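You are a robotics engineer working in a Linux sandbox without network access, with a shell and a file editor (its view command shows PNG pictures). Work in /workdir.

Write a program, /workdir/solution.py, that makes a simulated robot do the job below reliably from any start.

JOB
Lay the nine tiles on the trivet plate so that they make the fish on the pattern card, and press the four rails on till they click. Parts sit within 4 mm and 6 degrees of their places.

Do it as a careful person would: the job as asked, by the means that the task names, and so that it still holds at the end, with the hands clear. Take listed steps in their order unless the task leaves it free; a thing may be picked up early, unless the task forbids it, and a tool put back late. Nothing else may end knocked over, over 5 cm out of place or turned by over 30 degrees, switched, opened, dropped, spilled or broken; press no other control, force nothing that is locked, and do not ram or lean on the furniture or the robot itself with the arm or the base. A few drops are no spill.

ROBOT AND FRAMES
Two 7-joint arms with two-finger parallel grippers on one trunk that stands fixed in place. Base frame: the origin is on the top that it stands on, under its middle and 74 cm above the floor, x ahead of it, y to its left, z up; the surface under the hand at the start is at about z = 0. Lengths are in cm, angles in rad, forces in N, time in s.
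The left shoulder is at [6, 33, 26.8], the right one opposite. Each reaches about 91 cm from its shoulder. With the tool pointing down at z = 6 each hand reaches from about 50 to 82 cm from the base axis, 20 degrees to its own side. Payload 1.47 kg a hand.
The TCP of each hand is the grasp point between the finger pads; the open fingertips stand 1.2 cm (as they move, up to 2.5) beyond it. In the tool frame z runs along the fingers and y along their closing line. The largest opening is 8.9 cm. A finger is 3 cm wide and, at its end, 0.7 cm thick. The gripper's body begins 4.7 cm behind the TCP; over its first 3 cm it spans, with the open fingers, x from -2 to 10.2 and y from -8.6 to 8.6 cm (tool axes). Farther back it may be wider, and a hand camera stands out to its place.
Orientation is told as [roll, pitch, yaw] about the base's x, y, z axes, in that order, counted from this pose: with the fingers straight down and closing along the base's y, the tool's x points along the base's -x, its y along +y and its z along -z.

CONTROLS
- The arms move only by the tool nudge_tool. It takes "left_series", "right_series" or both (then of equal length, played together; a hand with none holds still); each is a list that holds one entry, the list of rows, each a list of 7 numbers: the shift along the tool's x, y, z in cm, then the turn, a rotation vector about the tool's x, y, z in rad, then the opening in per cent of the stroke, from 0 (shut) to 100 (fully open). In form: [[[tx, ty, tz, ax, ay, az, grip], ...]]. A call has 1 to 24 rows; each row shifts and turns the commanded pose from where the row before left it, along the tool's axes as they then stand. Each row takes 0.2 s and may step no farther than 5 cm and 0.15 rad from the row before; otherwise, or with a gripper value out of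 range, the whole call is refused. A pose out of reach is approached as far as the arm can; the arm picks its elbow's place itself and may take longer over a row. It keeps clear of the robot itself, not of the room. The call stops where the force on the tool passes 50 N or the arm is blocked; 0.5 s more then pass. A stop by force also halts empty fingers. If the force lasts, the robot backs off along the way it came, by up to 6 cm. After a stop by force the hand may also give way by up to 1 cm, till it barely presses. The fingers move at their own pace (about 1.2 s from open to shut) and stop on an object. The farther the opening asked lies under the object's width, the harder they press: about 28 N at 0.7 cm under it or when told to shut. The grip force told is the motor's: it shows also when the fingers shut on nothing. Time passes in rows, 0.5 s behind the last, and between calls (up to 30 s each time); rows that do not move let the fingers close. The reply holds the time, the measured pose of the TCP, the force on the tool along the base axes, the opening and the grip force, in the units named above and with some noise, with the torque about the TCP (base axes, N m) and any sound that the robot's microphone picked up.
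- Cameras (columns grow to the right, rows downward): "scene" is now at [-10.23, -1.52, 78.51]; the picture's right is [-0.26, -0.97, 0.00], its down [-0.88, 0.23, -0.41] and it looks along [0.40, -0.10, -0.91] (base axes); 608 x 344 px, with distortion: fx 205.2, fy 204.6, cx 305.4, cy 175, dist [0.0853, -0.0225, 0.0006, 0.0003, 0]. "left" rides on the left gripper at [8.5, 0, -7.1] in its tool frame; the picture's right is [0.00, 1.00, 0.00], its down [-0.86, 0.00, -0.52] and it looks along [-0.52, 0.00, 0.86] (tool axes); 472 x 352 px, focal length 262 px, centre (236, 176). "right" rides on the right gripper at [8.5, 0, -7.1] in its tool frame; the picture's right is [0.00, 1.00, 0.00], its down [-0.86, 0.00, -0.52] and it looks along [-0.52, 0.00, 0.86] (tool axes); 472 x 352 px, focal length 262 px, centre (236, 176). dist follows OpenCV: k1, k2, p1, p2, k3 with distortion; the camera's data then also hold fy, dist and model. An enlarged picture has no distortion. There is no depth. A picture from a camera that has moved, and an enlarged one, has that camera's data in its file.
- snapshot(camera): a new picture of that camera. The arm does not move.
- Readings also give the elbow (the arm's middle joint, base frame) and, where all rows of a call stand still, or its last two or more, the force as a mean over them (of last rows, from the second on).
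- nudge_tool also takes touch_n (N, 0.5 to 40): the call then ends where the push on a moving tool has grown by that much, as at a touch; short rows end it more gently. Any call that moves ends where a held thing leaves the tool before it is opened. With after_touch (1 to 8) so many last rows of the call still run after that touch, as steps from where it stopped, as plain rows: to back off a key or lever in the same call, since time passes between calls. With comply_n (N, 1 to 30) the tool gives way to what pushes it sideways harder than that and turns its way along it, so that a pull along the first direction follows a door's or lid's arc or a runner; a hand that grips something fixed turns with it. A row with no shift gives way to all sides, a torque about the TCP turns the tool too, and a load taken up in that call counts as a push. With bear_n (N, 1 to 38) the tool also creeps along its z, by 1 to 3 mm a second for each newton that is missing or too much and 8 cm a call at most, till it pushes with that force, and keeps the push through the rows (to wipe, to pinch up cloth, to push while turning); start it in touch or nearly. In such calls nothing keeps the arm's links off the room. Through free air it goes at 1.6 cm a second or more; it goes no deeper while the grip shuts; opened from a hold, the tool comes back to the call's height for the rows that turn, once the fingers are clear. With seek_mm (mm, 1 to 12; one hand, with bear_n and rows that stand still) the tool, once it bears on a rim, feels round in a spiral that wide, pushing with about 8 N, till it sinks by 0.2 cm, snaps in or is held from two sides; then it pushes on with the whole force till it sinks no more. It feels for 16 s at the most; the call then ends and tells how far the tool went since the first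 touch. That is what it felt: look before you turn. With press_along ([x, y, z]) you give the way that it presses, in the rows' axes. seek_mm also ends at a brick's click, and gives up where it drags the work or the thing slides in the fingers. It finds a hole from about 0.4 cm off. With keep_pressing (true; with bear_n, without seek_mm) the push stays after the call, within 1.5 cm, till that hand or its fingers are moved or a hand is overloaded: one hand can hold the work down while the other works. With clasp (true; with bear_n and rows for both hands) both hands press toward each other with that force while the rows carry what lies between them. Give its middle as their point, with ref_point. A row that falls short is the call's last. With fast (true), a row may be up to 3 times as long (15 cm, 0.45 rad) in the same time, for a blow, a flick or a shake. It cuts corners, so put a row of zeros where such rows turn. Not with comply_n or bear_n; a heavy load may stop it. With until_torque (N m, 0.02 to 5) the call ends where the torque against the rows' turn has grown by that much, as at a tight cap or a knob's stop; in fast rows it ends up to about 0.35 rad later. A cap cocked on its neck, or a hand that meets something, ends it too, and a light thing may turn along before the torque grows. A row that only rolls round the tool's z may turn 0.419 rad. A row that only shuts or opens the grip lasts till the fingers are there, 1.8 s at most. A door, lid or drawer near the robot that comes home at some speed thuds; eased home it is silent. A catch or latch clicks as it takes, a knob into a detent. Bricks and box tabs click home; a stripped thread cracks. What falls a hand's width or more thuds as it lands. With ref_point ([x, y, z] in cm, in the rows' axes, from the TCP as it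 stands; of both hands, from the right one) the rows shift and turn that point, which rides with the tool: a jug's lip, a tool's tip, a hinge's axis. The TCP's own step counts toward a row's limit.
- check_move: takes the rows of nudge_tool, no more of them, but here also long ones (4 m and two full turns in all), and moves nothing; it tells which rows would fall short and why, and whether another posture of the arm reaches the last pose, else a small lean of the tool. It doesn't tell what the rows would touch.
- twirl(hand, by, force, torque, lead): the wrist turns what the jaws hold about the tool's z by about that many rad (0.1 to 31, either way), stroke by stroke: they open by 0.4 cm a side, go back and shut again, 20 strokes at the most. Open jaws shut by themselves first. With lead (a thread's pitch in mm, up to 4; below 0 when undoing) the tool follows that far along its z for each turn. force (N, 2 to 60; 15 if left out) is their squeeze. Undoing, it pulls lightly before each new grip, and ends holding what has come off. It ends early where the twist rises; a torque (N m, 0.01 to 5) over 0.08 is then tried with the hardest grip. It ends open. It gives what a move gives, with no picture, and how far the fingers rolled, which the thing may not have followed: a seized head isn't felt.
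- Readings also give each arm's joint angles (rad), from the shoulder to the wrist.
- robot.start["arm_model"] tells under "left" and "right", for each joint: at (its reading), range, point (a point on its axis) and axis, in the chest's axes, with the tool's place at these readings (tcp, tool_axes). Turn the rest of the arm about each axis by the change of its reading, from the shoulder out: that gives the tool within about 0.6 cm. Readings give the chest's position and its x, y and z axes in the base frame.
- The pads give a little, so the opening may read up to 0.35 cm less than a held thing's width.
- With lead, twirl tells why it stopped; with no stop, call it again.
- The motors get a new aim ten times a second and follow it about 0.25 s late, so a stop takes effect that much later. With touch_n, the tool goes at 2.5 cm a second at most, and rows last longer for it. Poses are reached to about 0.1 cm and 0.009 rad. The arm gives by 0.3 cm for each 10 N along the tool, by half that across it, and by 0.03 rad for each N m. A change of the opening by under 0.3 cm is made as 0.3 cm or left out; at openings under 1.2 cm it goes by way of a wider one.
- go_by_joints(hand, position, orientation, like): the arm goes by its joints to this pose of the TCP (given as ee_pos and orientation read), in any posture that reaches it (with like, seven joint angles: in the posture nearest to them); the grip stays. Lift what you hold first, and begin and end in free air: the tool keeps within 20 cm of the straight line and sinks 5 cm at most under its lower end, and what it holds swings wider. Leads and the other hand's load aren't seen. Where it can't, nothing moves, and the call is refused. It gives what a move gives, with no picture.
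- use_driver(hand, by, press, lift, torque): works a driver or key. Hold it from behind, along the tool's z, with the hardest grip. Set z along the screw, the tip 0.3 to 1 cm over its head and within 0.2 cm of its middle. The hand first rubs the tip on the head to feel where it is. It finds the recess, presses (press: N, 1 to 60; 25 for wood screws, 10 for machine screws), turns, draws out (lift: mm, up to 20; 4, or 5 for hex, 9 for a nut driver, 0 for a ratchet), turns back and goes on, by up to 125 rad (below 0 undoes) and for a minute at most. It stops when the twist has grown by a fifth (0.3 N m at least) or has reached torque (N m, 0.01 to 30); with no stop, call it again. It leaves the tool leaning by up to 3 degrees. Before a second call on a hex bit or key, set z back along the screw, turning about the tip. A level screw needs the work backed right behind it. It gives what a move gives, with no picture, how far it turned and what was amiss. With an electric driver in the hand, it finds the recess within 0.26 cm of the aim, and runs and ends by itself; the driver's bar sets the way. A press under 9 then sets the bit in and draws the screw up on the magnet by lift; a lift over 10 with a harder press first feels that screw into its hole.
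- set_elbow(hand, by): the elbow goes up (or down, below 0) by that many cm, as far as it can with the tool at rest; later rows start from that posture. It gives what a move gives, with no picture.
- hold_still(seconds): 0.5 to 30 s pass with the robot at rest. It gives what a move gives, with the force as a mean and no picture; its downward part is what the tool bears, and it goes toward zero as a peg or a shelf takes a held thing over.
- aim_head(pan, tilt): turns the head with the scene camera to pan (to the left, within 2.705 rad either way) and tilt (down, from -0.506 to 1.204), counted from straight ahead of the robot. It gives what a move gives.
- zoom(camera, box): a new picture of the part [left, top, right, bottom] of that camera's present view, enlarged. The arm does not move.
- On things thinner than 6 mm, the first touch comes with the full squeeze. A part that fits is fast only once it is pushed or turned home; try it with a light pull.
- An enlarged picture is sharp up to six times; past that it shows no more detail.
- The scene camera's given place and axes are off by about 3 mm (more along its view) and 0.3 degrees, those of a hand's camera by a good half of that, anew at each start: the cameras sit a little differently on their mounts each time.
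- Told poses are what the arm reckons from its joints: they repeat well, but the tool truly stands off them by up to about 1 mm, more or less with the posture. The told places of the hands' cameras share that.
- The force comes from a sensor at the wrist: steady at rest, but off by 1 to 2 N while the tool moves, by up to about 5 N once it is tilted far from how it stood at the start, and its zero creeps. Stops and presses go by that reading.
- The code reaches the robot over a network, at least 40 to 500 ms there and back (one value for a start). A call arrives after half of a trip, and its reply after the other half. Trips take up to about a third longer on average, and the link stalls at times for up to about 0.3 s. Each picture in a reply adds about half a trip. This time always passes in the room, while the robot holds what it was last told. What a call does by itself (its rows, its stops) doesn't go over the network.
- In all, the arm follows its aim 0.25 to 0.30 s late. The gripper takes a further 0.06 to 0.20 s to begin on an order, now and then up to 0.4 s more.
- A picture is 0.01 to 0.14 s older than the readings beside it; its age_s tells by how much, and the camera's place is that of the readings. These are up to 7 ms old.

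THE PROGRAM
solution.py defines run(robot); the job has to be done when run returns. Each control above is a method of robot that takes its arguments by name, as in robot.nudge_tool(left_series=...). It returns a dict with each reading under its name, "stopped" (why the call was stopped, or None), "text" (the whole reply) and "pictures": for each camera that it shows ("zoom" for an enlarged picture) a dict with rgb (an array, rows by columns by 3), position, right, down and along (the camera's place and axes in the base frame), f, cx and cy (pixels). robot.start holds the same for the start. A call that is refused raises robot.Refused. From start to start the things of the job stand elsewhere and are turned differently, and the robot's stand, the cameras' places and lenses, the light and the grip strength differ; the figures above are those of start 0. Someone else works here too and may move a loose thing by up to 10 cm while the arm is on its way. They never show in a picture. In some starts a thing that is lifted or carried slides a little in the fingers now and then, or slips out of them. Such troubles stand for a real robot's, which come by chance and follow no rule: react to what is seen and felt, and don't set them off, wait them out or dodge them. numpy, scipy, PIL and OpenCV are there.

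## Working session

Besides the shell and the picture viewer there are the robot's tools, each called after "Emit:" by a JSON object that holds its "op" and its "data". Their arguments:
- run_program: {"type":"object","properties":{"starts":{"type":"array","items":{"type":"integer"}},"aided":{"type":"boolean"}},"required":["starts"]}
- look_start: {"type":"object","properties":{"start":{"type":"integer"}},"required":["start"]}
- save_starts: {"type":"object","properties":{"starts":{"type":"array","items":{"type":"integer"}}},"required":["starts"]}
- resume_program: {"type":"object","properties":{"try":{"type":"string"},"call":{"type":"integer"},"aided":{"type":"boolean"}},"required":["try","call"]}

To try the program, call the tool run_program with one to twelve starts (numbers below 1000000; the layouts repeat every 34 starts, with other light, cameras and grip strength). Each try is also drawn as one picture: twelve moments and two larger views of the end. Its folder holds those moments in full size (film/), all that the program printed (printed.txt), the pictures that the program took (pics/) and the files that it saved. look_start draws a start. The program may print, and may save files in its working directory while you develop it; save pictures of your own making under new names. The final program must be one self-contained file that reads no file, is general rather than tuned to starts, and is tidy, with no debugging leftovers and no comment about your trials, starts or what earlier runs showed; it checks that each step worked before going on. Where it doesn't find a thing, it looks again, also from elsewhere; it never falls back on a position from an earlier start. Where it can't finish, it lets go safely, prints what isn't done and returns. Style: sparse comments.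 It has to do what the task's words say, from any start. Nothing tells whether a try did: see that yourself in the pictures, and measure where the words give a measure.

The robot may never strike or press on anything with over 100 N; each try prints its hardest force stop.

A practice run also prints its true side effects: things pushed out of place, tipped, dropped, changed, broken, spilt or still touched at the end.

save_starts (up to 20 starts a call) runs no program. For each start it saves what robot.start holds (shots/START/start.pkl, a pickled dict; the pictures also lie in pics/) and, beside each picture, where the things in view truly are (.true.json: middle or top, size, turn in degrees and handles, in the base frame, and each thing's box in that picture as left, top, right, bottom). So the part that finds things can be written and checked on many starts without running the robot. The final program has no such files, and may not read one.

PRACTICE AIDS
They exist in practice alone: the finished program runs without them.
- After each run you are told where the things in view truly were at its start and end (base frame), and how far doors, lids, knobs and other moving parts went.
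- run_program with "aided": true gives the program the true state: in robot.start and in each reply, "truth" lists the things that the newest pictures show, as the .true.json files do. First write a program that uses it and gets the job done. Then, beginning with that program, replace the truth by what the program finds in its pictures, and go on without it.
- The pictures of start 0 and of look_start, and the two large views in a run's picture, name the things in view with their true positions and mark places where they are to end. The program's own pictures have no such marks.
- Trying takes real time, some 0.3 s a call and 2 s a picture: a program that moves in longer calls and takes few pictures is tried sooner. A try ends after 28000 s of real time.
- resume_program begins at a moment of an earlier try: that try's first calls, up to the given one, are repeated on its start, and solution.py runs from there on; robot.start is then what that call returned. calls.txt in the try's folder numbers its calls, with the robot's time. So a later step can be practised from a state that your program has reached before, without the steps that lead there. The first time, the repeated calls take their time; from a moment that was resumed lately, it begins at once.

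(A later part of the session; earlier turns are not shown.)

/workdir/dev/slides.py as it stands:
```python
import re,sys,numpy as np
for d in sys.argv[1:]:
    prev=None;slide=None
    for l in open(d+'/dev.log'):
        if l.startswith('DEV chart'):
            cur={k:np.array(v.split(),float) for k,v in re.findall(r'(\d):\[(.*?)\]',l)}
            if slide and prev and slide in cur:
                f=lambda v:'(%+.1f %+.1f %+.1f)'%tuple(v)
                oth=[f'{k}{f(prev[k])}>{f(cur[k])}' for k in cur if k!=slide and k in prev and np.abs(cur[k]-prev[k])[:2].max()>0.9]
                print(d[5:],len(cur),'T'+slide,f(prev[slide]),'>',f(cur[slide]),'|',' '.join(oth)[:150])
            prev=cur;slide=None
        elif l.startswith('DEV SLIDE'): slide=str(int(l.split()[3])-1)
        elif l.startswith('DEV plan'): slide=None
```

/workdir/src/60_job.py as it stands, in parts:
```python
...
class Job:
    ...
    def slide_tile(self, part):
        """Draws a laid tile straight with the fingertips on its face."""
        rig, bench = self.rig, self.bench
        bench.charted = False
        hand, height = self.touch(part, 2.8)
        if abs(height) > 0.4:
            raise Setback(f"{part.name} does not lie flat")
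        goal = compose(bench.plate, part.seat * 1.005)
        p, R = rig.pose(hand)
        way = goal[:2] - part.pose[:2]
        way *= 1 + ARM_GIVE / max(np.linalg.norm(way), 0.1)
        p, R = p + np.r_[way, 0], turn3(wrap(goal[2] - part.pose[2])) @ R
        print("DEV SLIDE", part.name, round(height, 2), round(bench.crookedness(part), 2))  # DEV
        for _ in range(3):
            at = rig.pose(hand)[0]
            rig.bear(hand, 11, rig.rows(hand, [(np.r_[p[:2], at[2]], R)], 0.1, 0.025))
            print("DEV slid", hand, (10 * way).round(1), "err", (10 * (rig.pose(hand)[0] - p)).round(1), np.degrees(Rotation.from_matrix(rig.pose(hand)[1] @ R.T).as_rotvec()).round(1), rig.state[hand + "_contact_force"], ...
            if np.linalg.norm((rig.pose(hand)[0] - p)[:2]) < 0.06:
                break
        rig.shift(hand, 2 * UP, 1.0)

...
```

```bash
cd /workdir && python dev/slides.py runs/023_start44 | cut -c1-170; grep -h "DEV slid " runs/023_start44/dev.log | sed 's/DEV slid//; s/  */ /g' | cut -c1-150 | head -30
```

```text
023_start44 9 T1 (-0.4 +2.9 +0.3) > (+4.1 -3.1 +0.1) | 4(+0.2 +2.1 +0.6)>(-0.1 -3.6 +0.0) 2(+0.3 +1.3 +0.1)>(+5.2 +1.9 +0.3) 5(+1.3 +0.8 -0.0)>(+1.7 -2.6 +2.6) 8(+0.2 -1.
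023_start44 9 T2 (+5.2 +1.9 +0.3) > (-2.6 -1.4 +0.2) | 1(+4.1 -3.1 +0.1)>(-2.9 -3.2 +0.1) 0(-0.8 +1.1 +0.0)>(-3.3 +1.1 +0.2) 3(-1.3 +0.6 -0.3)>(-2.9 +0.6 +0.6)
023_start44 9 T8 (+0.5 -3.1 +2.4) > (+0.0 +0.7 -0.2) | 2(-2.6 -1.4 +0.2)>(-2.3 +1.4 -0.1) 5(+1.7 -2.7 +2.4)>(+1.8 +1.0 -0.2)
023_start44 9 T7 (-1.0 -4.1 -0.0) > (+2.4 -0.1 -0.0) | 4(-0.1 -3.8 -0.1)>(+0.2 +0.2 -0.1) 1(-2.9 -3.0 +0.2)>(-2.8 +0.9 +0.1) 8(+0.0 +0.7 -0.2)>(+3.5 +0.7 +0.0)
023_start44 9 T8 (+3.5 +0.7 +0.0) > (-0.3 -1.6 +0.1) | 7(+2.4 -0.1 -0.0)>(-0.5 -0.7 +0.1)
023_start44 9 T0 (-3.3 +1.1 +0.0) > (-1.2 +0.1 +0.6) | 1(-2.8 +0.9 -0.1)>(+0.9 +1.4 +0.1) 2(-2.4 +2.1 +0.0)>(+1.2 +2.6 +0.2)
023_start44 9 T3 (-3.2 -0.2 +0.6) > (-0.3 -0.5 +0.5) | 4(+0.2 +0.3 -0.1)>(+2.1 +0.5 +0.5) 0(-1.2 +0.1 +0.6)>(-1.0 +1.6 +0.9)
023_start44 9 T2 (+1.8 +2.9 +1.0) > (+1.9 -0.5 +0.4) | 5(+2.4 +1.8 +0.4)>(+2.4 -1.1 +0.4)
023_start44 9 T5 (+2.4 -1.1 +0.4) > (-0.2 +1.4 +0.1) | 4(+2.0 +0.5 +0.5)>(-0.4 +0.6 +0.0) 2(+1.9 -0.5 +0.4)>(+2.1 +1.9 +0.1)
023_start44 9 T2 (+2.1 +1.9 +0.1) > (-0.1 -1.1 +0.0) | 1(+1.6 +1.8 +0.4)>(-0.3 +1.4 -0.2) 5(-0.2 +1.4 +0.1)>(-0.1 -1.6 -0.1)
023_start44 9 T0 (-0.9 +1.7 +0.6) > (+0.1 +0.1 +0.3) | 
023_start44 9 T1 (+0.5 +1.8 +0.3) > (+0.4 -0.9 -0.0) | 4(-0.5 -0.2 +0.4)>(-0.4 -1.4 -0.1) 2(+0.8 -0.9 +0.1)>(+1.9 -0.7 +0.2) 7(-0.6 -0.6 +0.0)>(-0.6 -1.7 -0.1)
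023_start44 9 T2 (+1.9 -0.7 +0.2) > (+0.5 +1.2 +0.0) | 
023_start44 9 T8 (-0.3 -1.9 -0.1) > (+1.2 -0.5 -0.1) | 1(+0.2 -1.0 +0.0)>(-0.0 +0.2 +0.9) 5(-0.0 -1.6 -0.0)>(+0.4 -0.2 -0.1)
023_start44 9 T7 (-0.6 -2.0 -0.1) > (+0.5 +0.0 +0.1) | 4(-0.5 -1.7 -0.0)>(-0.4 +0.3 +0.1)
023_start44 9 T6 (-1.6 -1.1 +0.3) > (+0.0 -0.2 +0.0) | 
023_start44 9 T8 (+1.7 -0.6 +0.0) > (+4.0 -0.2 -0.1) | 
 left [-3.4 -0.5] err [ 3.8 -1.2 -0.4] [-0.6 -0.2 0.2] [2.7, 0.5, 9.3] [ 1. 0.7 0. 1.5 -0. 0.9 -2.1]
 left [-3.4 -0.5] err [ 1.3 -1. -0.4] [-0.4 -0.3 0. ] [4.9, -0.5, 11.0] [ 1. 0.7 0. 1.5 -0. 0.9 -2.1]
 left [-3.4 -0.5] err [-2.7 -1.3 -0.5] [0. 0.1 0.1] [1.9, -1.1, 10.3] [ 1. 0.7 0.1 1.5 -0. 0.9 -2.1]
 left [-1.8 5.7] err [ 1.8 -4.4 -0.6] [-0.8 -0.3 -0. ] [1.6, -2.3, 9.9] [ 1. 0.9 0.1 1.2 -0.1 1. -2.1]
 left [-1.8 5.7] err [ 0.3 -0.7 -0.6] [-0.7 -0.2 0. ] [2.5, -4.0, 10.5] [ 1. 0.9 0.1 1.3 -0.1 1. -2.1]
 left [-1.8 5.7] err [ 0. -0.2 -0.4] [ 0.1 -0.1 -0.1] [1.7, -2.5, 12.2] [ 1. 0.9 0.1 1.2 -0.1 1. -2.1]
 left [3.6 0.3] err [-2.2 -2.7 0. ] [-0.1 0.1 0.1] [-3.3, 2.1, 11.1] [ 1.2 0.7 0.1 1.5 -0.1 0.9 -1.9]
 left [3.6 0.3] err [-0.4 -2.1 -0.1] [-0.3 0.1 -0.1] [-3.7, -1.1, 9.7] [ 1.1 0.7 0.1 1.5 -0.1 0.9 -1.9]
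 left [3.6 0.3] err [ 0.4 -0.1 0.1] [-0.6 0.1 -0.3] [-2.3, -2.4, 10.3] [ 1.1 0.7 0.1 1.5 -0.1 0.9 -1.9]
 left [ 4.6 -1.2] err [-2.3 -2.5 -0.6] [-0.5 0. -0.1] [-3.9, 1.6, 10.8] [ 1.2 0.6 -0. 1.8 0. 0.8 -2. ]
 left [ 4.6 -1.2] err [ 0. -2.2 -0.5] [-0.3 0. -0.3] [-3.6, -1.4, 10.4] [ 1.2 0.6 -0. 1.8 0. 0.8 -2. ]
 left [ 4.6 -1.2] err [-0.1 -1.1 -0.5] [-0.4 -0.1 -0.1] [-3.1, -1.8, 11.3] [ 1.2 0.6 -0. 1.8 0. 0.8 -2. ]
 left [-1.1 4. ] err [ 1.5 -2.9 -0.2] [-0.7 -0.2 0.1] [1.3, -1.8, 8.8] [ 1.2 0.7 0. 1.5 -0. 0.9 -1.9]
 left [-1.1 4. ] err [ 1.2 -2.1 -0.2] [-0.5 -0.2 0.1] [2.0, -3.8, 10.1] [ 1.2 0.7 0. 1.5 -0. 0.9 -1.9]
 left [-1.1 4. ] err [-0.1 0.2 0. ] [-0. -0.1 0. ] [1.5, -1.6, 12.6] [ 1.2 0.7 0. 1.5 -0. 0.9 -1.9]
 left [-1. -3.8] err [ 1.9 -1.6 -0.3] [-0.5 -0.3 -0. ] [0.4, 1.2, 9.0] [ 0.9 0.6 0. 1.7 -0. 0.8 -2.2]
 left [-1. -3.8] err [ 1.9 -1.5 -0.3] [-0.5 -0.2 0. ] [2.1, 0.6, 10.9] [ 0.9 0.6 0. 1.7 -0. 0.8 -2.2]
 left [-1. -3.8] err [ 0.6 -0.3 -0.2] [-0.5 -0.2 0.1] [4.0, -1.7, 11.2] [ 0.9 0.6 0. 1.7 -0. 0.8 -2.2]
 left [ 0.2 -3.8] err [ 1. -1.1 -0.1] [-0.3 -0.2 0.2] [-0.9, 1.9, 11.4] [ 1. 0.5 0.1 1.9 -0. 0.7 -2.1]
 left [ 0.2 -3.8] err [ 1.1 -1. -0.1] [-0.2 0. 0.2] [0.7, -0.5, 9.8] [ 1. 0.5 0.1 1.9 -0. 0.7 -2.1]
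 left [ 0.2 -3.8] err [ 0.7 -0.6 -0.2] [-0.3 -0.1 -0.1] [2.9, -1.8, 9.8] [ 1. 0.5 0.1 1.9 -0. 0.7 -2.1]
 left [-3.3 1.9] err [ 3.6 -2.4 -0.1] [-0.3 -0.1 0.3] [1.7, -0.8, 9.3] [ 1. 0.9 0.1 1.2 -0.1 1. -2.1]
 left [-3.3 1.9] err [ 1.1 0.7 -0.7] [-0.3 -0.1 -0.3] [3.6, 0.2, 10.9] [ 1. 0.9 0.1 1.3 -0.1 1. -2.1]
 left [-3.3 1.9] err [ 1. 0.1 -0.8] [ 0.1 -0.1 -0.2] [4.0, 0.7, 11.3] [ 1. 0.9 0.1 1.2 -0.1 1. -2.1]
 left [1.4 2.8] err [-1.1 -3. -0.1] [-0.4 -0. 0.3] [-2.5, -0.4, 9.7] [ 1.1 0.8 0.1 1.4 -0.1 0.9 -2. ]
 left [1.4 2.8] err [-0.3 -1.8 -0.1] [-0.5 0. -0.4] [-3.1, -2.4, 11.3] [ 1.1 0.8 0.1 1.4 -0.1 0.9 -2. ]
 left [1.4 2.8] err [1.2 0.1 0.1] [-0.1 0. -0.1] [-1.9, -2.8, 9.6] [ 1.1 0.8 0.1 1.4 -0.1 0.9 -2. ]
 left [-2.2 2.5] err [ 2.5 -3.2 -0.1] [-0.6 -0.3 0.1] [2.2, -0.5, 9.4] [ 1. 0.9 0.1 1.2 -0.1 1. -2.1]
 left [-2.2 2.5] err [ 1.1 -1.1 -0.5] [-0.7 -0.3 0.3] [3.2, -3.1, 10.5] [ 1. 0.9 0.1 1.2 -0.1 1. -2.1]
 left [-2.2 2.5] err [-0.2 -0.3 -0.1] [-0.1 0. 0.1] [3.3, -1.4, 11.6] [ 1. 0.9 0.1 1.2 -0.1 1. -2.1]
```

```bash
cd /workdir && sed 's/DEV //; s/  */ /g' runs/023_start66/dev.log | cut -c1-150 | tail -62 | head -24; echo; sed 's/DEV //; s/  */ /g' runs/023_start44/dev.log | cut -c1-150 | grep -B5 -A7 "ASTRAY" | head -30
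```

```text
slid left [ 2.3 -0.2] err [-1.9 -1.7 -0.1] [-0.1 0. -0. ] [-3.0, 2.9, 10.9] [ 1.3 0.8 0. 1.3 -0. 1. 1.3]
slid left [ 2.3 -0.2] err [-1.5 -1.2 0.1] [-0.3 0. -0. ] [-3.5, 0.5, 9.6] [ 1.3 0.8 0. 1.3 -0. 1. 1.3]
slid left [ 2.3 -0.2] err [ 0.1 -1.2 -0.3] [-0.2 0.1 -0.2] [-4.1, -0.2, 10.8] [ 1.3 0.8 0. 1.3 -0. 1. 1.3]
plate [-0.1 -0.3 0. ] [ 17. 101.] 40 0.01
chart 4:[ 0. -0.1 0.2] 1:[ 0.4 0.8 -0.2] 8:[0.7 0.5 0.3] 2:[0.6 1.2 0.1] None:[ 0.9 0.8 -0.4] 6:[-0.5 -1.4 -0.4] None:[-1.3 1.4 0.4] 5:[ 0.4 1. -0.2] 
plan a long rail [ 39.2 -53.5 1.2] ('right', 1.3, 7.8, 0) t 935.2
refind [-0.35 0.22 0. ] 0.01 [0. 0.]
gripped 2.09 26.9 [0.02 0.04 0.01] depth 0.69
plate [-1.7 1.3 0.2] [25. 0.] 20 -0.03
held 0.94 [ 0. 0.02 -0. ] [-0.1 0.3 0. ] [-0.5 -0.1]
lowered 1.0 0.12 0 0
plate [ 0.1 -0. -0. ] [25. 0.] 20 -0.02
held 0.94 [ 0.01 -0.03 -0. ] [-0.1 0.1 -0.2] [-0.6 -0.1]
lowered 1.17 0.12 0.06 0
plate [-0.1 -0.1 -0. ] [25. 0.] 20 -0.02
held 0.97 [ 0.04 -0.02 -0. ] [ 0.1 -0. 0. ] [-0.6 0.1]
lowered 1.18 0.12 0.03 0.1
plate [ 0.1 -0. 0. ] [26. 0.] 19 -0.02
held 0.97 [-0.02 0. 0. ] [-0. -0.1 0. ] [-0.8 -0. ]
lowered 1.04 0.12 0.03 -0.1
plate [-0.2 0.1 0. ] [26. 0.] 20 -0.01
held 0.94 [ 0. -0.01 0. ] [-0.1 0. -0. ] [-0.3 -0.1]
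lowered 1.16 0.12 0.13 0
plate [ 0. 0.1 -0. ] [25. 0.] 20 -0.04

lowered 1.23 0.12 -0.07 0
SETBACK a short rail does not go onto its pins 1880.0 
plate [ 0.2 -0.1 0. ] [71. 95.] 38 -0.03
chart 6:[-0.4 -0. 0. ] 4:[-0.7 0.4 -0. ] 1:[-0.3 0.9 0.4] 2:[0.1 1.4 0.3] None:[-0.7 -0.4 -0.2] 5:[0.3 1.3 0.4] 0:[-0.8 0.7 0.2] 3:[-1.1 0.4 -0. ] 8:[
plan a long rail [ 34.5 -33.5 1.2] ('left', 3.2, 7.8, 0) t 1900.7
ASTRAY left [ 1.24 0.64 -1.16 0.67 0. 1.84 1.24] [ 0.53 0.58 0.77 0.57 -1.23 2.11 1.55]
refind [ 0.47 -0.63 0. ] 0.0 [0. 0.]
gripped 2.08 27.5 [-0.22 0.42 -0.03] depth 0.73
SETBACK a long rail could not be carried: None 1932.2 
plan a long rail [ 34.9 -34.1 1.2] ('right', 4.5, 3.8, -16) t 1940.4
refind [-0. 0.31 0. ] 0.0 [0. 0.]
gripped 2.08 27.6 [-0.01 0.02 0.01] depth 0.69
plate [ 1. 0.7 -0.1] [27. 0.] 19 -0.05
```

```bash
cd /workdir && ls && wc -l src/*.py && cat src/60_job.py
```

```text
dev
pics
runs
shots
solution.py
src
start0
tmp
   267 src/10_motion.py
   547 src/20_vision.py
   203 src/30_rig.py
   175 src/40_plan.py
   366 src/50_bench.py
   451 src/60_job.py
  2009 total


ARM_GIVE = 0.08


class Job:
    def __init__(self, robot):
        self.rig = Rig(robot)
        self.bench = Bench(self.rig)
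        self.held = None
        self.trail = []
        self.tries = Counter()

    def takes(self, part, grips, stand_in=None):
        return self.bench.planner.takes(stand_in or part, grips, lambda points: self.bench.distance(points, part))

    def laying_grips(self, part, goal):
        """Upright grips, as deep as the fingers' room at the goal allows."""
        grips = []
        for turn in part.turns:
            deep = part.grip(DEEP, turn)
            tips = fingertips(*tool_for(deep, goal, LAID_TOP), part.width + 0.6, tip_length(part.width))
            roomy = part.rail is None and self.bench.distance(tips, part).min() > 0.2
            grips.append(deep if roomy else part.grip(SHALLOW, turn))
        return grips

    def resting_places(self, part):
        """Free poses on the open table, the likeliest first."""
        bench = self.bench
        yaws = part.pose[2] + np.arange(1 if part.rail is None else 4) * np.pi / 4
        poses = np.array(list(itertools.product(range(18, 62, 3), range(-48, 49, 3), yaws)))
        poses = poses[bench.off_table(poses) < 0]
        rims = np.array([placed(pose, part.rim()) for pose in poses])
        free = bench.distance(rims.reshape(-1, 3) + 0.5 * UP, part).reshape(len(poses), -1).min(1) - 3 * part.on_edge
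        room = np.minimum(bench.room.fixed_distance(rims).min(1), 18)
        cost = 0.05 * np.linalg.norm(poses[:, :2] - part.centre[:2], axis=1) - room - np.minimum(free, 4)
        chosen = []
        for i in np.argsort(cost):
            if free[i] > 2.0 and all(np.linalg.norm(poses[i, :2] - c[:2]) > 8 for c in chosen):
                chosen.append(poses[i])
        return chosen[:12]

    def staging_plan(self, part, goals, least):
        """A plan that brings the part to a place from where it is easier to lay, or None."""
        planner = self.bench.planner
        takes = self.takes(part, part.any_grips())
        takes = sorted(takes, key=lambda take: take.cost + 3 * max(2.5 - take.margin, 0))[:60]
        best = None
        for pose in self.resting_places(part) if takes else []:
            stand_in = Part(np.r_[pose[:2], THICKNESS], turn3(pose[2]), part.tile, part.rail)
            onward = planner.plans(stand_in, self.takes(part, self.laying_grips(stand_in, goals[0]), stand_in), goals, LAID_TOP)
            if not onward or onward[0].margin < least:
                continue
            there = planner.routes(part, takes, [pose + [0, 0, turn] for turn in part.turns], part.thickness)
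            if there and there[0].margin > least:
                best, least = there[0], min(there[0].margin, onward[0].margin) + 0.3
                if least > min(2.0, max(take.margin for take in takes)):
                    break
        return best

    def choose_plan(self, part, goals):
        """A plan that leads to one of the goals, or to a better place where that is tight; or None."""
        takes = self.takes(part, self.laying_grips(part, goals[0])) if part.lies_on(0) and not part.on_edge else []
        plan = next(iter(self.bench.planner.routes(part, takes, goals, LAID_TOP) if takes else []), None)
        staging = None
        if plan is None or plan.margin < 1.5:
            staging = self.staging_plan(part, goals, -0.3 if plan is None else plan.margin + 0.4)
        elif plan.cost > 6:
            staging = self.staging_plan(part, goals, 1.5)
            staging = staging if staging and staging.cost < plan.cost - 2 else None
        print("DEV plan", part.name, part.centre.round(1), plan and (plan.hand, round(float(plan.cost), 1), round(float(plan.margin), 1), plan.bend), "t", self.rig.state["t"])  # DEV
        print("DEV STAGING", staging.goal.round(1), staging.hand, round(staging.cost, 1), round(staging.margin, 1), np.arccos(-staging.grip.axes[2, 2]).round(2), staging.grip.offset.round(1)) if staging else 0  # DEV
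        return staging or plan

    def fetch(self, part, seats):
        """Carries a part over one of its seats and gives that seat; or only to a better place, and gives None."""
        bench = self.bench
        goals = [compose(bench.plate, seat) for seat in seats]
        plan = self.choose_plan(part, goals)
        misses = sum(np.linalg.norm(at[:2] - part.centre[:2]) < 1.5 for _, at, _ in bench.planner.missed)
        if (plan is None or plan.margin < 0.7 or misses > 2) and self.drag(part):
            return None
        if plan is None:
            raise Setback(f"no way was found to bring {part.name} to its place")
        if not self.take(part, plan):
            return None
        self.carry(plan)
        seat = next((seat for seat, goal in zip(seats, goals) if goal is plan.goal), None)
        if seat is None:
            self.put_down(plan.goal)
        return seat

    def holds(self):
        part, hand, _ = self.held
        return abs(self.rig.opening(hand) - part.width + 0.1) < 0.45

    def check_hold(self):
        if not self.holds():
            raise Setback(f"{self.held[0].name} is not in the fingers")

    def approach(self, part, plan, opening):
        """Hovers over a part and measures it anew; False if it lies too far from where the plan has it."""
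        rig, bench, hand = self.rig, self.bench, plan.hand
        if hand not in bench.calibrated:
            bench.calibrate(hand)
        bench.use(hand)
        bench.planner.missed.append((hand, *part.tool(plan.grip)))
        rig.set_opening(hand, opening)
        rig.travel(hand, plan.hover)
        centre, axes, width = part.centre, part.axes, part.width
        if not bench.refind(rig.look(hand), part):
            raise Setback(f"{part.name} is not where it was seen")
        shift, turn = part.centre - centre, Rotation.from_matrix(part.axes @ axes.T).magnitude()
        print("DEV refind", shift.round(2), round(turn, 2), np.degrees(part.axes[2, :2]).round(1))  # DEV
        near = np.linalg.norm(shift) < np.clip(plan.margin, 0.4, 1.8) and abs(shift[2]) < 0.3 and turn < 0.1
        bench.planner.missed.pop()
        return not bench.adopt(part) and near and width == part.width

    def way_out(self, part):
        """The short straight shift that gives a part the most room, or None."""
        bench = self.bench
        ways = np.array([length * unit(a) for length in (0, 2, 3.5, 5.5) for a in np.arange(16) * np.pi / 8])
        rim = part.centre + part.rim() @ part.axes.T - 0.5 * UP
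        rims = rim + at_height(np.linspace(0, ways, 5), 0)[:, :, None]
        free = bench.distance(rims.reshape(-1, 3), part).reshape(rims.shape[:3]).min(-1)
        room = bench.room.fixed_distance(rims).min(-1)
        gain = np.minimum(room[-1], 8) + 3 * np.minimum(free[-1], 2) - 0.1 * np.linalg.norm(ways, axis=1)
        blocked = np.minimum(free, room).min(0) < min(free[0, 0], room[0, 0], 0.6) - 0.15
        gain[blocked | (bench.off_table(part.centre[:2] + ways) > max(bench.off_table(part.centre), 0) + 1.5)] = -np.inf
        return ways[gain.argmax()] if gain.max() > gain[0] + 0.7 else None

    def drag(self, part):
        """Draws a part that is hard to get round into the open, with the fingertips on its top. False if that is no use."""
        rig, bench = self.rig, self.bench
        way = None if part.on_edge else self.way_out(part)
        plan = way is not None and bench.planner.drag(part, way)
        if not plan:
            return False
        print("DEV DRAG", part.name, way.round(1), plan.hand, round(plan.margin, 1), plan.grip.axes[:, 2].round(2))  # DEV
        openings = [o for o in (5, 3.5, 2) if bench.planner.margins(plan.hand, plan.hover, o)[0] > min(plan.margin, 1)]
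        if self.approach(part, plan, max(openings, default=0)):
            hand, (p, R) = plan.hand, part.tool(plan.grip)
            bench.planner.missed.append((hand, p, R))
            rig.set_opening(hand, 0)
            rig.glide(hand, [(p + 1.2 * UP, R)])
            if rig.feel(hand, -1.8 * UP):
                rig.bear(hand, 7, rig.rows(hand, [(rig.pose(hand)[0] + np.r_[way, 0], R)], 0.3))
                part.centre = part.centre + np.r_[way, 0]
                bench.charted &= not bench.over_plate(part)
            rig.shift(hand, 3 * UP, 1.0)
        return True

    def take(self, part, plan):
        """Grips a part; False if it lies too far from where the plan has it."""
        rig, bench, hand, width = self.rig, self.bench, plan.hand, part.width
        if not self.approach(part, plan, width + 1.1):
            return False
        p, R = part.tool(plan.grip)
        bench.planner.missed.append((hand, p, R))
        if bench.distance(fingertips(p, R, width + 1.1, tip_length(width)), part).min() < 0.15:
            rig.set_opening(hand, width + 0.6)
        rig.glide(hand, [(p - 3 * R[:, 2], R), (p - 1.4 * R[:, 2], R)])
        rig.feel(hand, p - rig.pose(hand)[0])
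        at, axes = rig.pose(hand)
        if at[2] > p[2] + 0.35:
            print("DEV short", rig.reply["stopped"], (at - p).round(2), rig.state[hand + "_contact_force"])  # DEV
            raise Setback(f"the fingers did not get down round {part.name}")
        self.held = part, hand, Grip(part.axes.T @ (at - part.centre), part.axes.T @ axes)
        self.trail = [(at, axes)]
        rig.set_opening(hand, width - 0.8)
        print("DEV gripped", rig.opening(hand), rig.state[hand + "_gripper_force"], (at - p).round(2), "depth", round(tip_length(width) - self.held[2].offset[2], 2))  # DEV
        self.check_hold()
        bench.planner.missed.pop()
        return True

    def carry(self, plan):
        part, hand, _ = self.held
        p, R = self.trail[0]
        way = carry_way(part.pose, plan.goal, plan.spin, plan.bend)
        tops = np.maximum(CARRY_GAP + part.thickness, part.centre[2] + 2.2 - 0.2 * np.arange(len(way)))
        tops[-1] = CARRY_GAP + part.thickness
        self.trail += [(p + 1.5 * UP, R), *zip(*tool_for(plan.grip, way, tops))]
        stopped = self.rig.glide(hand, self.trail[1:])
        print("DEV carry stopped", stopped, self.rig.pose(hand)[0].round(1)) if stopped else 0  # DEV
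        self.check_hold()
        if stopped or np.linalg.norm(self.rig.pose(hand)[0] - self.trail[-1][0]) > 1.0:
            raise Setback(f"{part.name} could not be carried: {stopped}")

    def let_go(self):
        part, hand, _ = self.held
        self.rig.set_opening(hand, max(part.width, self.rig.opening(hand)) + 0.6)
        self.held = None
        p, R = self.rig.pose(hand)
        self.rig.glide(hand, [(p - 1.5 * R[:, 2], R), (p - 1.5 * R[:, 2] + 3.5 * UP, R)])

    def tipping_pose(self, pose):
        """The tool's pose that leans a rail on edge past its tipping point, and where the rail then comes to lie."""
        part, hand, grip = self.held
        options = []
        for side in (-1, 1):
            edge = np.array([0, side * THICKNESS / 2, -RAIL_WIDTH])
            axes = turn3(pose[2]) @ Rotation.from_rotvec([-side * 0.68, 0, 0]).as_matrix()
            p, R = placed(pose, edge * [1, 1, 0] + UP) + axes @ (grip.offset - edge), axes @ grip.axes
            q, reached = self.rig.room.arms[hand].inverse(self.rig.room.joints[hand][None], p, R, 20)
            margin = self.bench.planner.margins(hand, q, part.width)[0] if reached[0] else -1
            options.append((margin, (p, R), compose(pose, (0, side * (THICKNESS + RAIL_WIDTH) / 2, 0))))
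        margin, tool, landing = max(options, key=lambda option: option[0])
        if margin < 0.3:
            raise Setback("there is no room to lay a rail flat")
        return tool, landing

    def put_down(self, pose):
        part, hand, grip = self.held
        tool = tool_for(grip, pose, THICKNESS + 1.5)
        if part.on_edge:
            tool, pose = self.tipping_pose(pose)
        self.rig.glide(hand, [tool])
        self.rig.feel(hand, -1.9 * UP)
        self.check_hold()
        self.let_go()
        part.on_edge = False
        part.lay(pose, THICKNESS)

    def recover(self):
        """Empties the hand after a setback: what it still holds goes back the way it came."""
        if self.held is None:
            return
        rig, (part, hand, grip) = self.rig, self.held
        if self.holds() and len(self.trail) > 1:
            p, R = rig.pose(hand)
            k = np.argmin([np.linalg.norm(at - p) + 5 * np.linalg.norm(axes - R) for at, axes in self.trail[1:]]) + 1
            rig.glide(hand, [(np.r_[p[:2], self.trail[k][0][2]], R), *self.trail[k:0:-1]])
        kept = self.holds()
        if kept or rig.opening(hand) > part.width - 0.5:
            rig.feel(hand, (tip_length(part.width) + 0.1 - rig.pose(hand)[0][2]) * UP)
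        else:
            rig.shift(hand, 1.5 * UP)
        p, R = rig.pose(hand)
        self.let_go()
        if not kept or np.linalg.norm(p - self.trail[0][0]) > 1:
            self.bench.forget(part, p - R @ grip.axes.T @ grip.offset)
            self.bench.charted = not self.bench.laid()

    def sight_held(self):
        """Measures the plate and the part in the fingers in one picture. Gives the grip as it truly is."""
        bench, (part, hand, grip) = self.bench, self.held
        view = self.rig.look(hand)
        p, R = view.tool
        axes = R @ grip.axes.T
        centre = p - axes @ grip.offset
        whole = view.open.copy()
        view.hide(box_corners(centre, axes, np.r_[-part.half - 0.3, -THICKNESS], np.r_[part.half + 0.3, 0.1]))
        bench.sight_plate(view, False)
        view.open = whole
        fit = bench.fit(view, part, centre, axes, ANYHOW)
        if fit is None and part.rail is None:
            fit = bench.finder.search(view, part.tile, centre[:2], 3)
        if fit is None or fit[1][2, 2] < np.cos(0.2):
            raise Setback(f"{part.name} does not sit well in the fingers")
        free = fit  # DEV
        if fit[1][2, 2] > np.cos(0.06):
            level = turn3(flat_pose(*fit[:2])[2])
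            if part.rail is not None and abs(fit[0][2] - centre[2]) < 0.45:
                fit = bench.fit(view, part, view.on_level(view.project(fit[0]), centre[2]), level, LEVEL) or fit
            else:
                fit = bench.fit(view, part, fit[0], level, RAISED) or fit
        centre, axes = fit[:2]
        seen = Grip(axes.T @ (p - centre), axes.T @ R)
        print("DEV held", bench.match, (seen.offset - grip.offset).round(2), np.degrees(Rotation.from_matrix(seen.axes @ grip.axes.T).as_rotvec()).round(1), np.degrees(free[1][2, :2]).round(1))  # DEV
        self.held = part, hand, seen
        return seen

    def lower(self, pose):
        """Lowers the held part over a pose on the plate till it touches. Gives how far it then stands above its seat."""
        rig, (_, hand, grip) = self.rig, self.held
        above = tool_for(grip, compose(self.bench.plate, pose), LAID_TOP + THICKNESS + 0.35)
        rig.glide(hand, [(np.r_[above[0][:2], max(rig.pose(hand)[0][2] - 0.3, above[0][2])], above[1]), above], 1.0)
        rig.settle(hand, *above)
        self.check_hold()
        rig.feel(hand, -(THICKNESS + 0.8) * UP)
        self.check_hold()
        p, R = rig.pose(hand)
        return (p - R @ grip.axes.T @ grip.offset)[2] - LAID_TOP

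    def lay_tile(self, part):
        """Lowers a tile a little outside its cell and slides it up to its neighbours."""
        rig, bench = self.rig, self.bench
        cell = self.fetch(part, [cell_of(part)])
        if cell is None:
            return
        grip, hand = self.sight_held(), self.held[1]
        bench.charted = False
        outside = cell + np.r_[0.42 * CELLS[part.tile], 0]
        height = self.lower(outside)
        print("DEV lowered", round(height, 2))  # DEV
        if height > THICKNESS - 0.2:
            raise Setback(f"{part.name} came down on something")
        way = [tool_for(grip, compose(bench.plate, pose), LAID_TOP + height + 0.13) for pose in (outside, cell)]
        rig.glide(hand, way, 0.15)
        rig.settle(hand, *way[1])
        self.let_go()
        part.lay(compose(bench.plate, cell), LAID_TOP)
        part.seat = cell

    def touch(self, part, opening):
        """Sets the fingertips on a laid part. Gives the hand and the height of the touch above a seated top."""
        spot = part.centre
        hand = self.bench.reach([(spot + 6 * UP, tool_axes(part.pose[2] + turn)) for turn in part.turns], 0.7, opening, drop=3.8)
        if hand is None:
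            raise Setback(f"{part.name} is out of reach")
        self.rig.glide(hand, [(spot + (tip_length(opening) + 1.5) * UP, self.rig.pose(hand)[1])])
        self.rig.feel(hand, -2.0 * UP)
        return hand, self.rig.pose(hand)[0][2] - tip_length(opening) - LAID_TOP

    def slide_tile(self, part):
        """Draws a laid tile straight with the fingertips on its face."""
        rig, bench = self.rig, self.bench
        bench.charted = False
        hand, height = self.touch(part, 2.8)
        if abs(height) > 0.4:
            raise Setback(f"{part.name} does not lie flat")
        goal = compose(bench.plate, part.seat * 1.005)
        p, R = rig.pose(hand)
        way = goal[:2] - part.pose[:2]
        way *= 1 + ARM_GIVE / max(np.linalg.norm(way), 0.1)
        p, R = p + np.r_[way, 0], turn3(wrap(goal[2] - part.pose[2])) @ R
        print("DEV SLIDE", part.name, round(height, 2), round(bench.crookedness(part), 2))  # DEV
        for _ in range(3):
            at = rig.pose(hand)[0]
            rig.bear(hand, 11, rig.rows(hand, [(np.r_[p[:2], at[2]], R)], 0.1, 0.025))
            print("DEV slid", hand, (10 * way).round(1), "err", (10 * (rig.pose(hand)[0] - p)).round(1), np.degrees(Rotation.from_matrix(rig.pose(hand)[1] @ R.T).as_rotvec()).round(1), rig.state[hand + "_contact_force"], rig.room.joints[hand].round(1))  # DEV
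            if np.linalg.norm((rig.pose(hand)[0] - p)[:2]) < 0.06:
                break
        rig.shift(hand, 2 * UP, 1.0)

    def set_rail(self, part, seat):
        """Lowers a rail onto its pins, a hair outside so that it misses what lies there already."""
        bench = self.bench
        seat = self.fetch(part, [seat, seat + [0, 0, np.pi]])
        if seat is None:
            return
        outward = seat[:2] / PIN_LINE
        bias = np.clip(max(bench.overhang(other, seat) for other in bench.laid()) + 0.14, 0.06, 0.12)
        for out, along in ((0, 0), (0.06, 0), (0.03, 0.1), (0.03, -0.1), (0.13, 0), (-0.07, 0)):
            grip, hand = self.sight_held(), self.held[1]
            height = self.lower(seat + np.r_[(bias + out) * outward + along * unit(seat[2]), 0])
            print("DEV lowered", round(height, 2), round(bias, 2), out, along)  # DEV
            if height < THICKNESS - 0.2:
                self.let_go()
                part.lay(compose(bench.plate, seat), LAID_TOP)
                part.seat = seat
                return
            self.rig.shift(hand, (CARRY_GAP - PLATE_TOP - height) * UP, 1.0)
        bench.charted = False
        raise Setback(f"{part.name} does not go onto its pins")

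    def press_rail(self, part):
        """Presses a rail till it snaps home; failing that, compares its top with the tiles'."""
        rig, bench = self.rig, self.bench
        hand, start = self.touch(part, 0.0)
        if not -0.4 < start < 0.8:
            part.seat = None
            bench.forget(part, part.centre)
            raise Setback(f"{part.name} does not sit on its pins")
        for force in (8, 16, 24, 30, 36):
            rig.nudge(hand, [[0] * 7] * 5, bear_n=force, comply_n=4)
            print("DEV press", force, round(start, 2), round(rig.pose(hand)[0][2] - tip_length(0) - LAID_TOP, 2), rig.state[hand + "_contact_force"], rig.reply.get("heard"))  # DEV
            part.clicked |= any(sound in str(rig.reply.get("heard")) for sound in ("snap", "click"))
            if part.clicked and force >= 24:
                break
        end = rig.pose(hand)[0][2] - tip_length(0) - LAID_TOP
        rig.shift(hand, 2.5 * UP, 1.0)
        bench.charted = False
        if not part.clicked:
            beside = min((tile for tile in bench.laid() if tile.rail is None), key=lambda t: np.linalg.norm(t.centre - part.centre))
            other, level = self.touch(beside, 0.0)
            print("DEV tile level", round(level, 2), round(end, 2))  # DEV
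            part.clicked = other == hand and end < level + 0.04
            rig.shift(other, 2.5 * UP, 1.0)

    def steps(self):
        """What is to be done, the most pressing first, as (what, how often it may be tried, step, arguments)."""
        bench = self.bench
        if bench.finder is None:
            yield "card", 3, bench.read_card, ()
            return
        if bench.missing():
            yield ("survey", len(bench.laid())), 6, bench.survey, ()
        if not bench.plate_known:
            return
        if not bench.charted:
            yield ("chart", len(bench.laid())), 40, bench.chart, ()
        tiles = [part for part in bench.laid() if part.rail is None]
        in_the_way = [part for part in bench.loose() if bench.over_plate(part)]
        for part in sorted(tiles, key=bench.crookedness, reverse=True) if not in_the_way else ():
            if bench.crookedness(part) > 0:
                yield ("slide", part.tile), 4, self.slide_tile, (part,)
        for index in TILE_ORDER:
            part = bench.tile(index)
            if part is not None and part.seat is None:
                yield ("lay", index), 12, self.lay_tile, (part,)
        for number, (kind, seat) in enumerate(SEATS) if len(tiles) == 9 else ():
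            part = bench.rail_on(seat)
            spare = [rail for rail in bench.loose() if rail.rail == kind]
            if part is not None and not part.clicked:
                yield ("press", number), 4, self.press_rail, (part,)
            elif part is None and spare:
                goal = compose(bench.plate, seat)[:2]
                part = min(spare, key=lambda rail: np.linalg.norm(rail.centre[:2] - goal) - 99 * (rail in in_the_way))
                yield ("set", number), 12, self.set_rail, (part, seat)

    def work(self):
        while True:
            chosen = next((step for step in self.steps() if self.tries[step[0]] < step[1]), None)
            if chosen is None:
                return
            what, _, step, arguments = chosen
            self.tries[what] += 1
            if self.rig.state["t"] > 2200: return print("DEV OUT OF TIME")  # DEV
            try:
                step(*arguments)
            except (Setback, ValueError, cv2.error):
                print("DEV SETBACK", __import__("sys").exc_info()[1], self.rig.state["t"], "" if __import__("sys").exc_info()[0] is Setback else "CRASH" + __import__("traceback").format_exc())  # DEV
                self.recover()

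    def undone(self):
        bench = self.bench
        left = []
        for index in range(9):
            part = bench.tile(index)
            if part is None or part.seat is None:
                left.append(f"tile {index + 1} is not laid")
            elif (np.abs(relative(bench.plate, part.pose) - part.seat) > (0.35, 0.35, 0.09)).any():
                left.append(f"tile {index + 1} lies off its place")
        rails = sum(part.clicked for part in bench.laid())
        return left + ([f"{4 - rails} of the rails are not pressed on"] if rails < 4 else [])

    def run(self):
        bench = self.bench
        try:
            self.work()
            if bench.room.card is not None:
                bench.use(None)
        except Setback as setback:
            print(f"Stopped: {setback}.")
        left = self.undone()
        print(f"Not done: {'; '.join(left)}." if left else "The fish is laid and the four rails are pressed on.")


def run(robot):
    Job(robot).run()
```

```bash
cd /workdir && tail -60 runs/023_start66/dev.log | cut -c1-220
```

```text
DEV slid left [ 2.3 -0.2] err [ 0.1 -1.2 -0.3] [-0.2  0.1 -0.2] [-4.1, -0.2, 10.8] [ 1.3  0.8  0.   1.3 -0.   1.   1.3]
DEV plate [-0.1 -0.3  0. ] [ 17. 101.] 40 0.01
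DEV chart 4:[ 0.  -0.1  0.2] 1:[ 0.4  0.8 -0.2] 8:[0.7 0.5 0.3] 2:[0.6 1.2 0.1] None:[ 0.9  0.8 -0.4] 6:[-0.5 -1.4 -0.4] None:[-1.3  1.4  0.4] 5:[ 0.4  1.  -0.2] 0:[-0.5 -0.8 -0.4] 3:[-0.5 -1.2 -0.3] 7:[-0.  -0.8  0.1]
DEV plan a long rail [ 39.2 -53.5   1.2] ('right', 1.3, 7.8, 0) t 935.2
DEV refind [-0.35  0.22  0.  ] 0.01 [0. 0.]
DEV gripped 2.09 26.9 [0.02 0.04 0.01] depth 0.69
DEV plate [-1.7  1.3  0.2] [25.  0.] 20 -0.03
DEV held 0.94 [ 0.    0.02 -0.  ] [-0.1  0.3  0. ] [-0.5 -0.1]
DEV lowered 1.0 0.12 0 0
DEV plate [ 0.1 -0.  -0. ] [25.  0.] 20 -0.02
DEV held 0.94 [ 0.01 -0.03 -0.  ] [-0.1  0.1 -0.2] [-0.6 -0.1]
DEV lowered 1.17 0.12 0.06 0
DEV plate [-0.1 -0.1 -0. ] [25.  0.] 20 -0.02
DEV held 0.97 [ 0.04 -0.02 -0.  ] [ 0.1 -0.   0. ] [-0.6  0.1]
DEV lowered 1.18 0.12 0.03 0.1
DEV plate [ 0.1 -0.   0. ] [26.  0.] 19 -0.02
DEV held 0.97 [-0.02  0.    0.  ] [-0.  -0.1  0. ] [-0.8 -0. ]
DEV lowered 1.04 0.12 0.03 -0.1
DEV plate [-0.2  0.1  0. ] [26.  0.] 20 -0.01
DEV held 0.94 [ 0.   -0.01  0.  ] [-0.1  0.  -0. ] [-0.3 -0.1]
DEV lowered 1.16 0.12 0.13 0
DEV plate [ 0.   0.1 -0. ] [25.  0.] 20 -0.04
DEV held 1.0 [ 0.01  0.   -0.  ] [0.1 0.1 0. ] [-0.9  0.1]
DEV lowered 0.96 0.12 -0.07 0
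DEV press 8 0.16 0.14 [-2.0, 2.1, 7.3] None
DEV press 16 0.16 0.13 [-3.4, 1.1, 14.7] None
DEV press 24 0.16 0.01 [-4.0, -0.7, 23.2] snap
DEV plate [ 0.3 -0.5 -0. ] [ 4. 39.] 42 0.09
DEV chart 4:[-0.  -0.3  0.3] 1:[0.2 0.3 0. ] 8:[0.7 0.4 0.3] 2:[0.5 1.  0.2] None:[ 1.   0.9 -0. ] 6:[-0.5 -1.3 -0.2] None:[-0.8  0.9  0.2] None:[ 0.   0.5 -0. ] 5:[ 0.4  0.9 -0.1] 0:[-0.5 -1.1 -0.2] 3:[-0.5 -1.2 -0.3] 7
DEV plan a long rail [37.7  1.9  1.2] ('left', 3.5, 2.4, 0) t 1019.1
DEV refind [-0.44 -0.04  0.9 ] 0.0 [0. 0.]
DEV plan a long rail [37.3  1.9  2.1] None t 1036.1
DEV STAGING [33.  6.  7.] left 0.2 7.6 0.0 [0.  0.  1.6]
DEV refind [-0.06  0.09 -0.9 ] 0.01 [0. 0.]
DEV plan a long rail [37.2  2.   1.2] ('left', 3.5, 2.4, 0) t 1042.7
DEV refind [ 0.02 -0.07  0.9 ] 0.0 [0. 0.]
DEV plan a long rail [37.2  1.9  2.1] None t 1048.4
DEV STAGING [33.  6.  7.] left 0.2 7.6 0.0 [0.  0.  1.6]
DEV refind [-0.01  0.08 -0.9 ] 0.0 [0. 0.]
DEV plan a long rail [37.2  2.   1.2] ('left', 3.5, 2.4, 0) t 1055.0
DEV refind [ 0.01 -0.1   0.9 ] 0.0 [0. 0.]
DEV plan a long rail [37.2  1.9  2.1] None t 1060.5
DEV STAGING [33.  6.  7.] left 0.2 7.6 0.0 [0.  0.  1.6]
DEV refind [-0.02  0.09 -0.9 ] 0.01 [0. 0.]
DEV plan a long rail [37.2  2.   1.2] ('left', 3.5, 2.4, 0) t 1067.0
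DEV refind [ 0.01 -0.09  0.9 ] 0.0 [0. 0.]
DEV plan a long rail [37.2  1.9  2.1] None t 1072.6
DEV STAGING [33.  6.  7.] left 0.2 7.6 0.0 [0.  0.  1.6]
DEV refind [-0.01  0.08 -0.9 ] 0.0 [0. 0.]
DEV plan a long rail [37.2  2.   1.2] ('left', 3.5, 2.4, 0) t 1079.1
DEV refind [ 0.04 -0.09  0.9 ] 0.0 [0. 0.]
DEV plan a long rail [37.3  1.9  2.1] None t 1084.7
DEV STAGING [33.  6.  7.] left 0.2 7.6 0.0 [0.  0.  1.6]
DEV refind [-0.03  0.08 -0.9 ] 0.0 [0. 0.]
DEV plan a long rail [37.2  2.   1.2] ('left', 3.5, 2.4, 0) t 1091.2
DEV refind [ 0.01 -0.07  0.9 ] 0.0 [0. 0.]
DEV plan a long rail [37.2  1.9  2.1] None t 1096.8
DEV STAGING [33.  6.  7.] left 0.2 7.6 0.0 [0.  0.  1.6]
DEV refind [-0.02  0.07 -0.9 ] 0.0 [0. 0.]
Not done: 1 of the rails are not pressed on.
```

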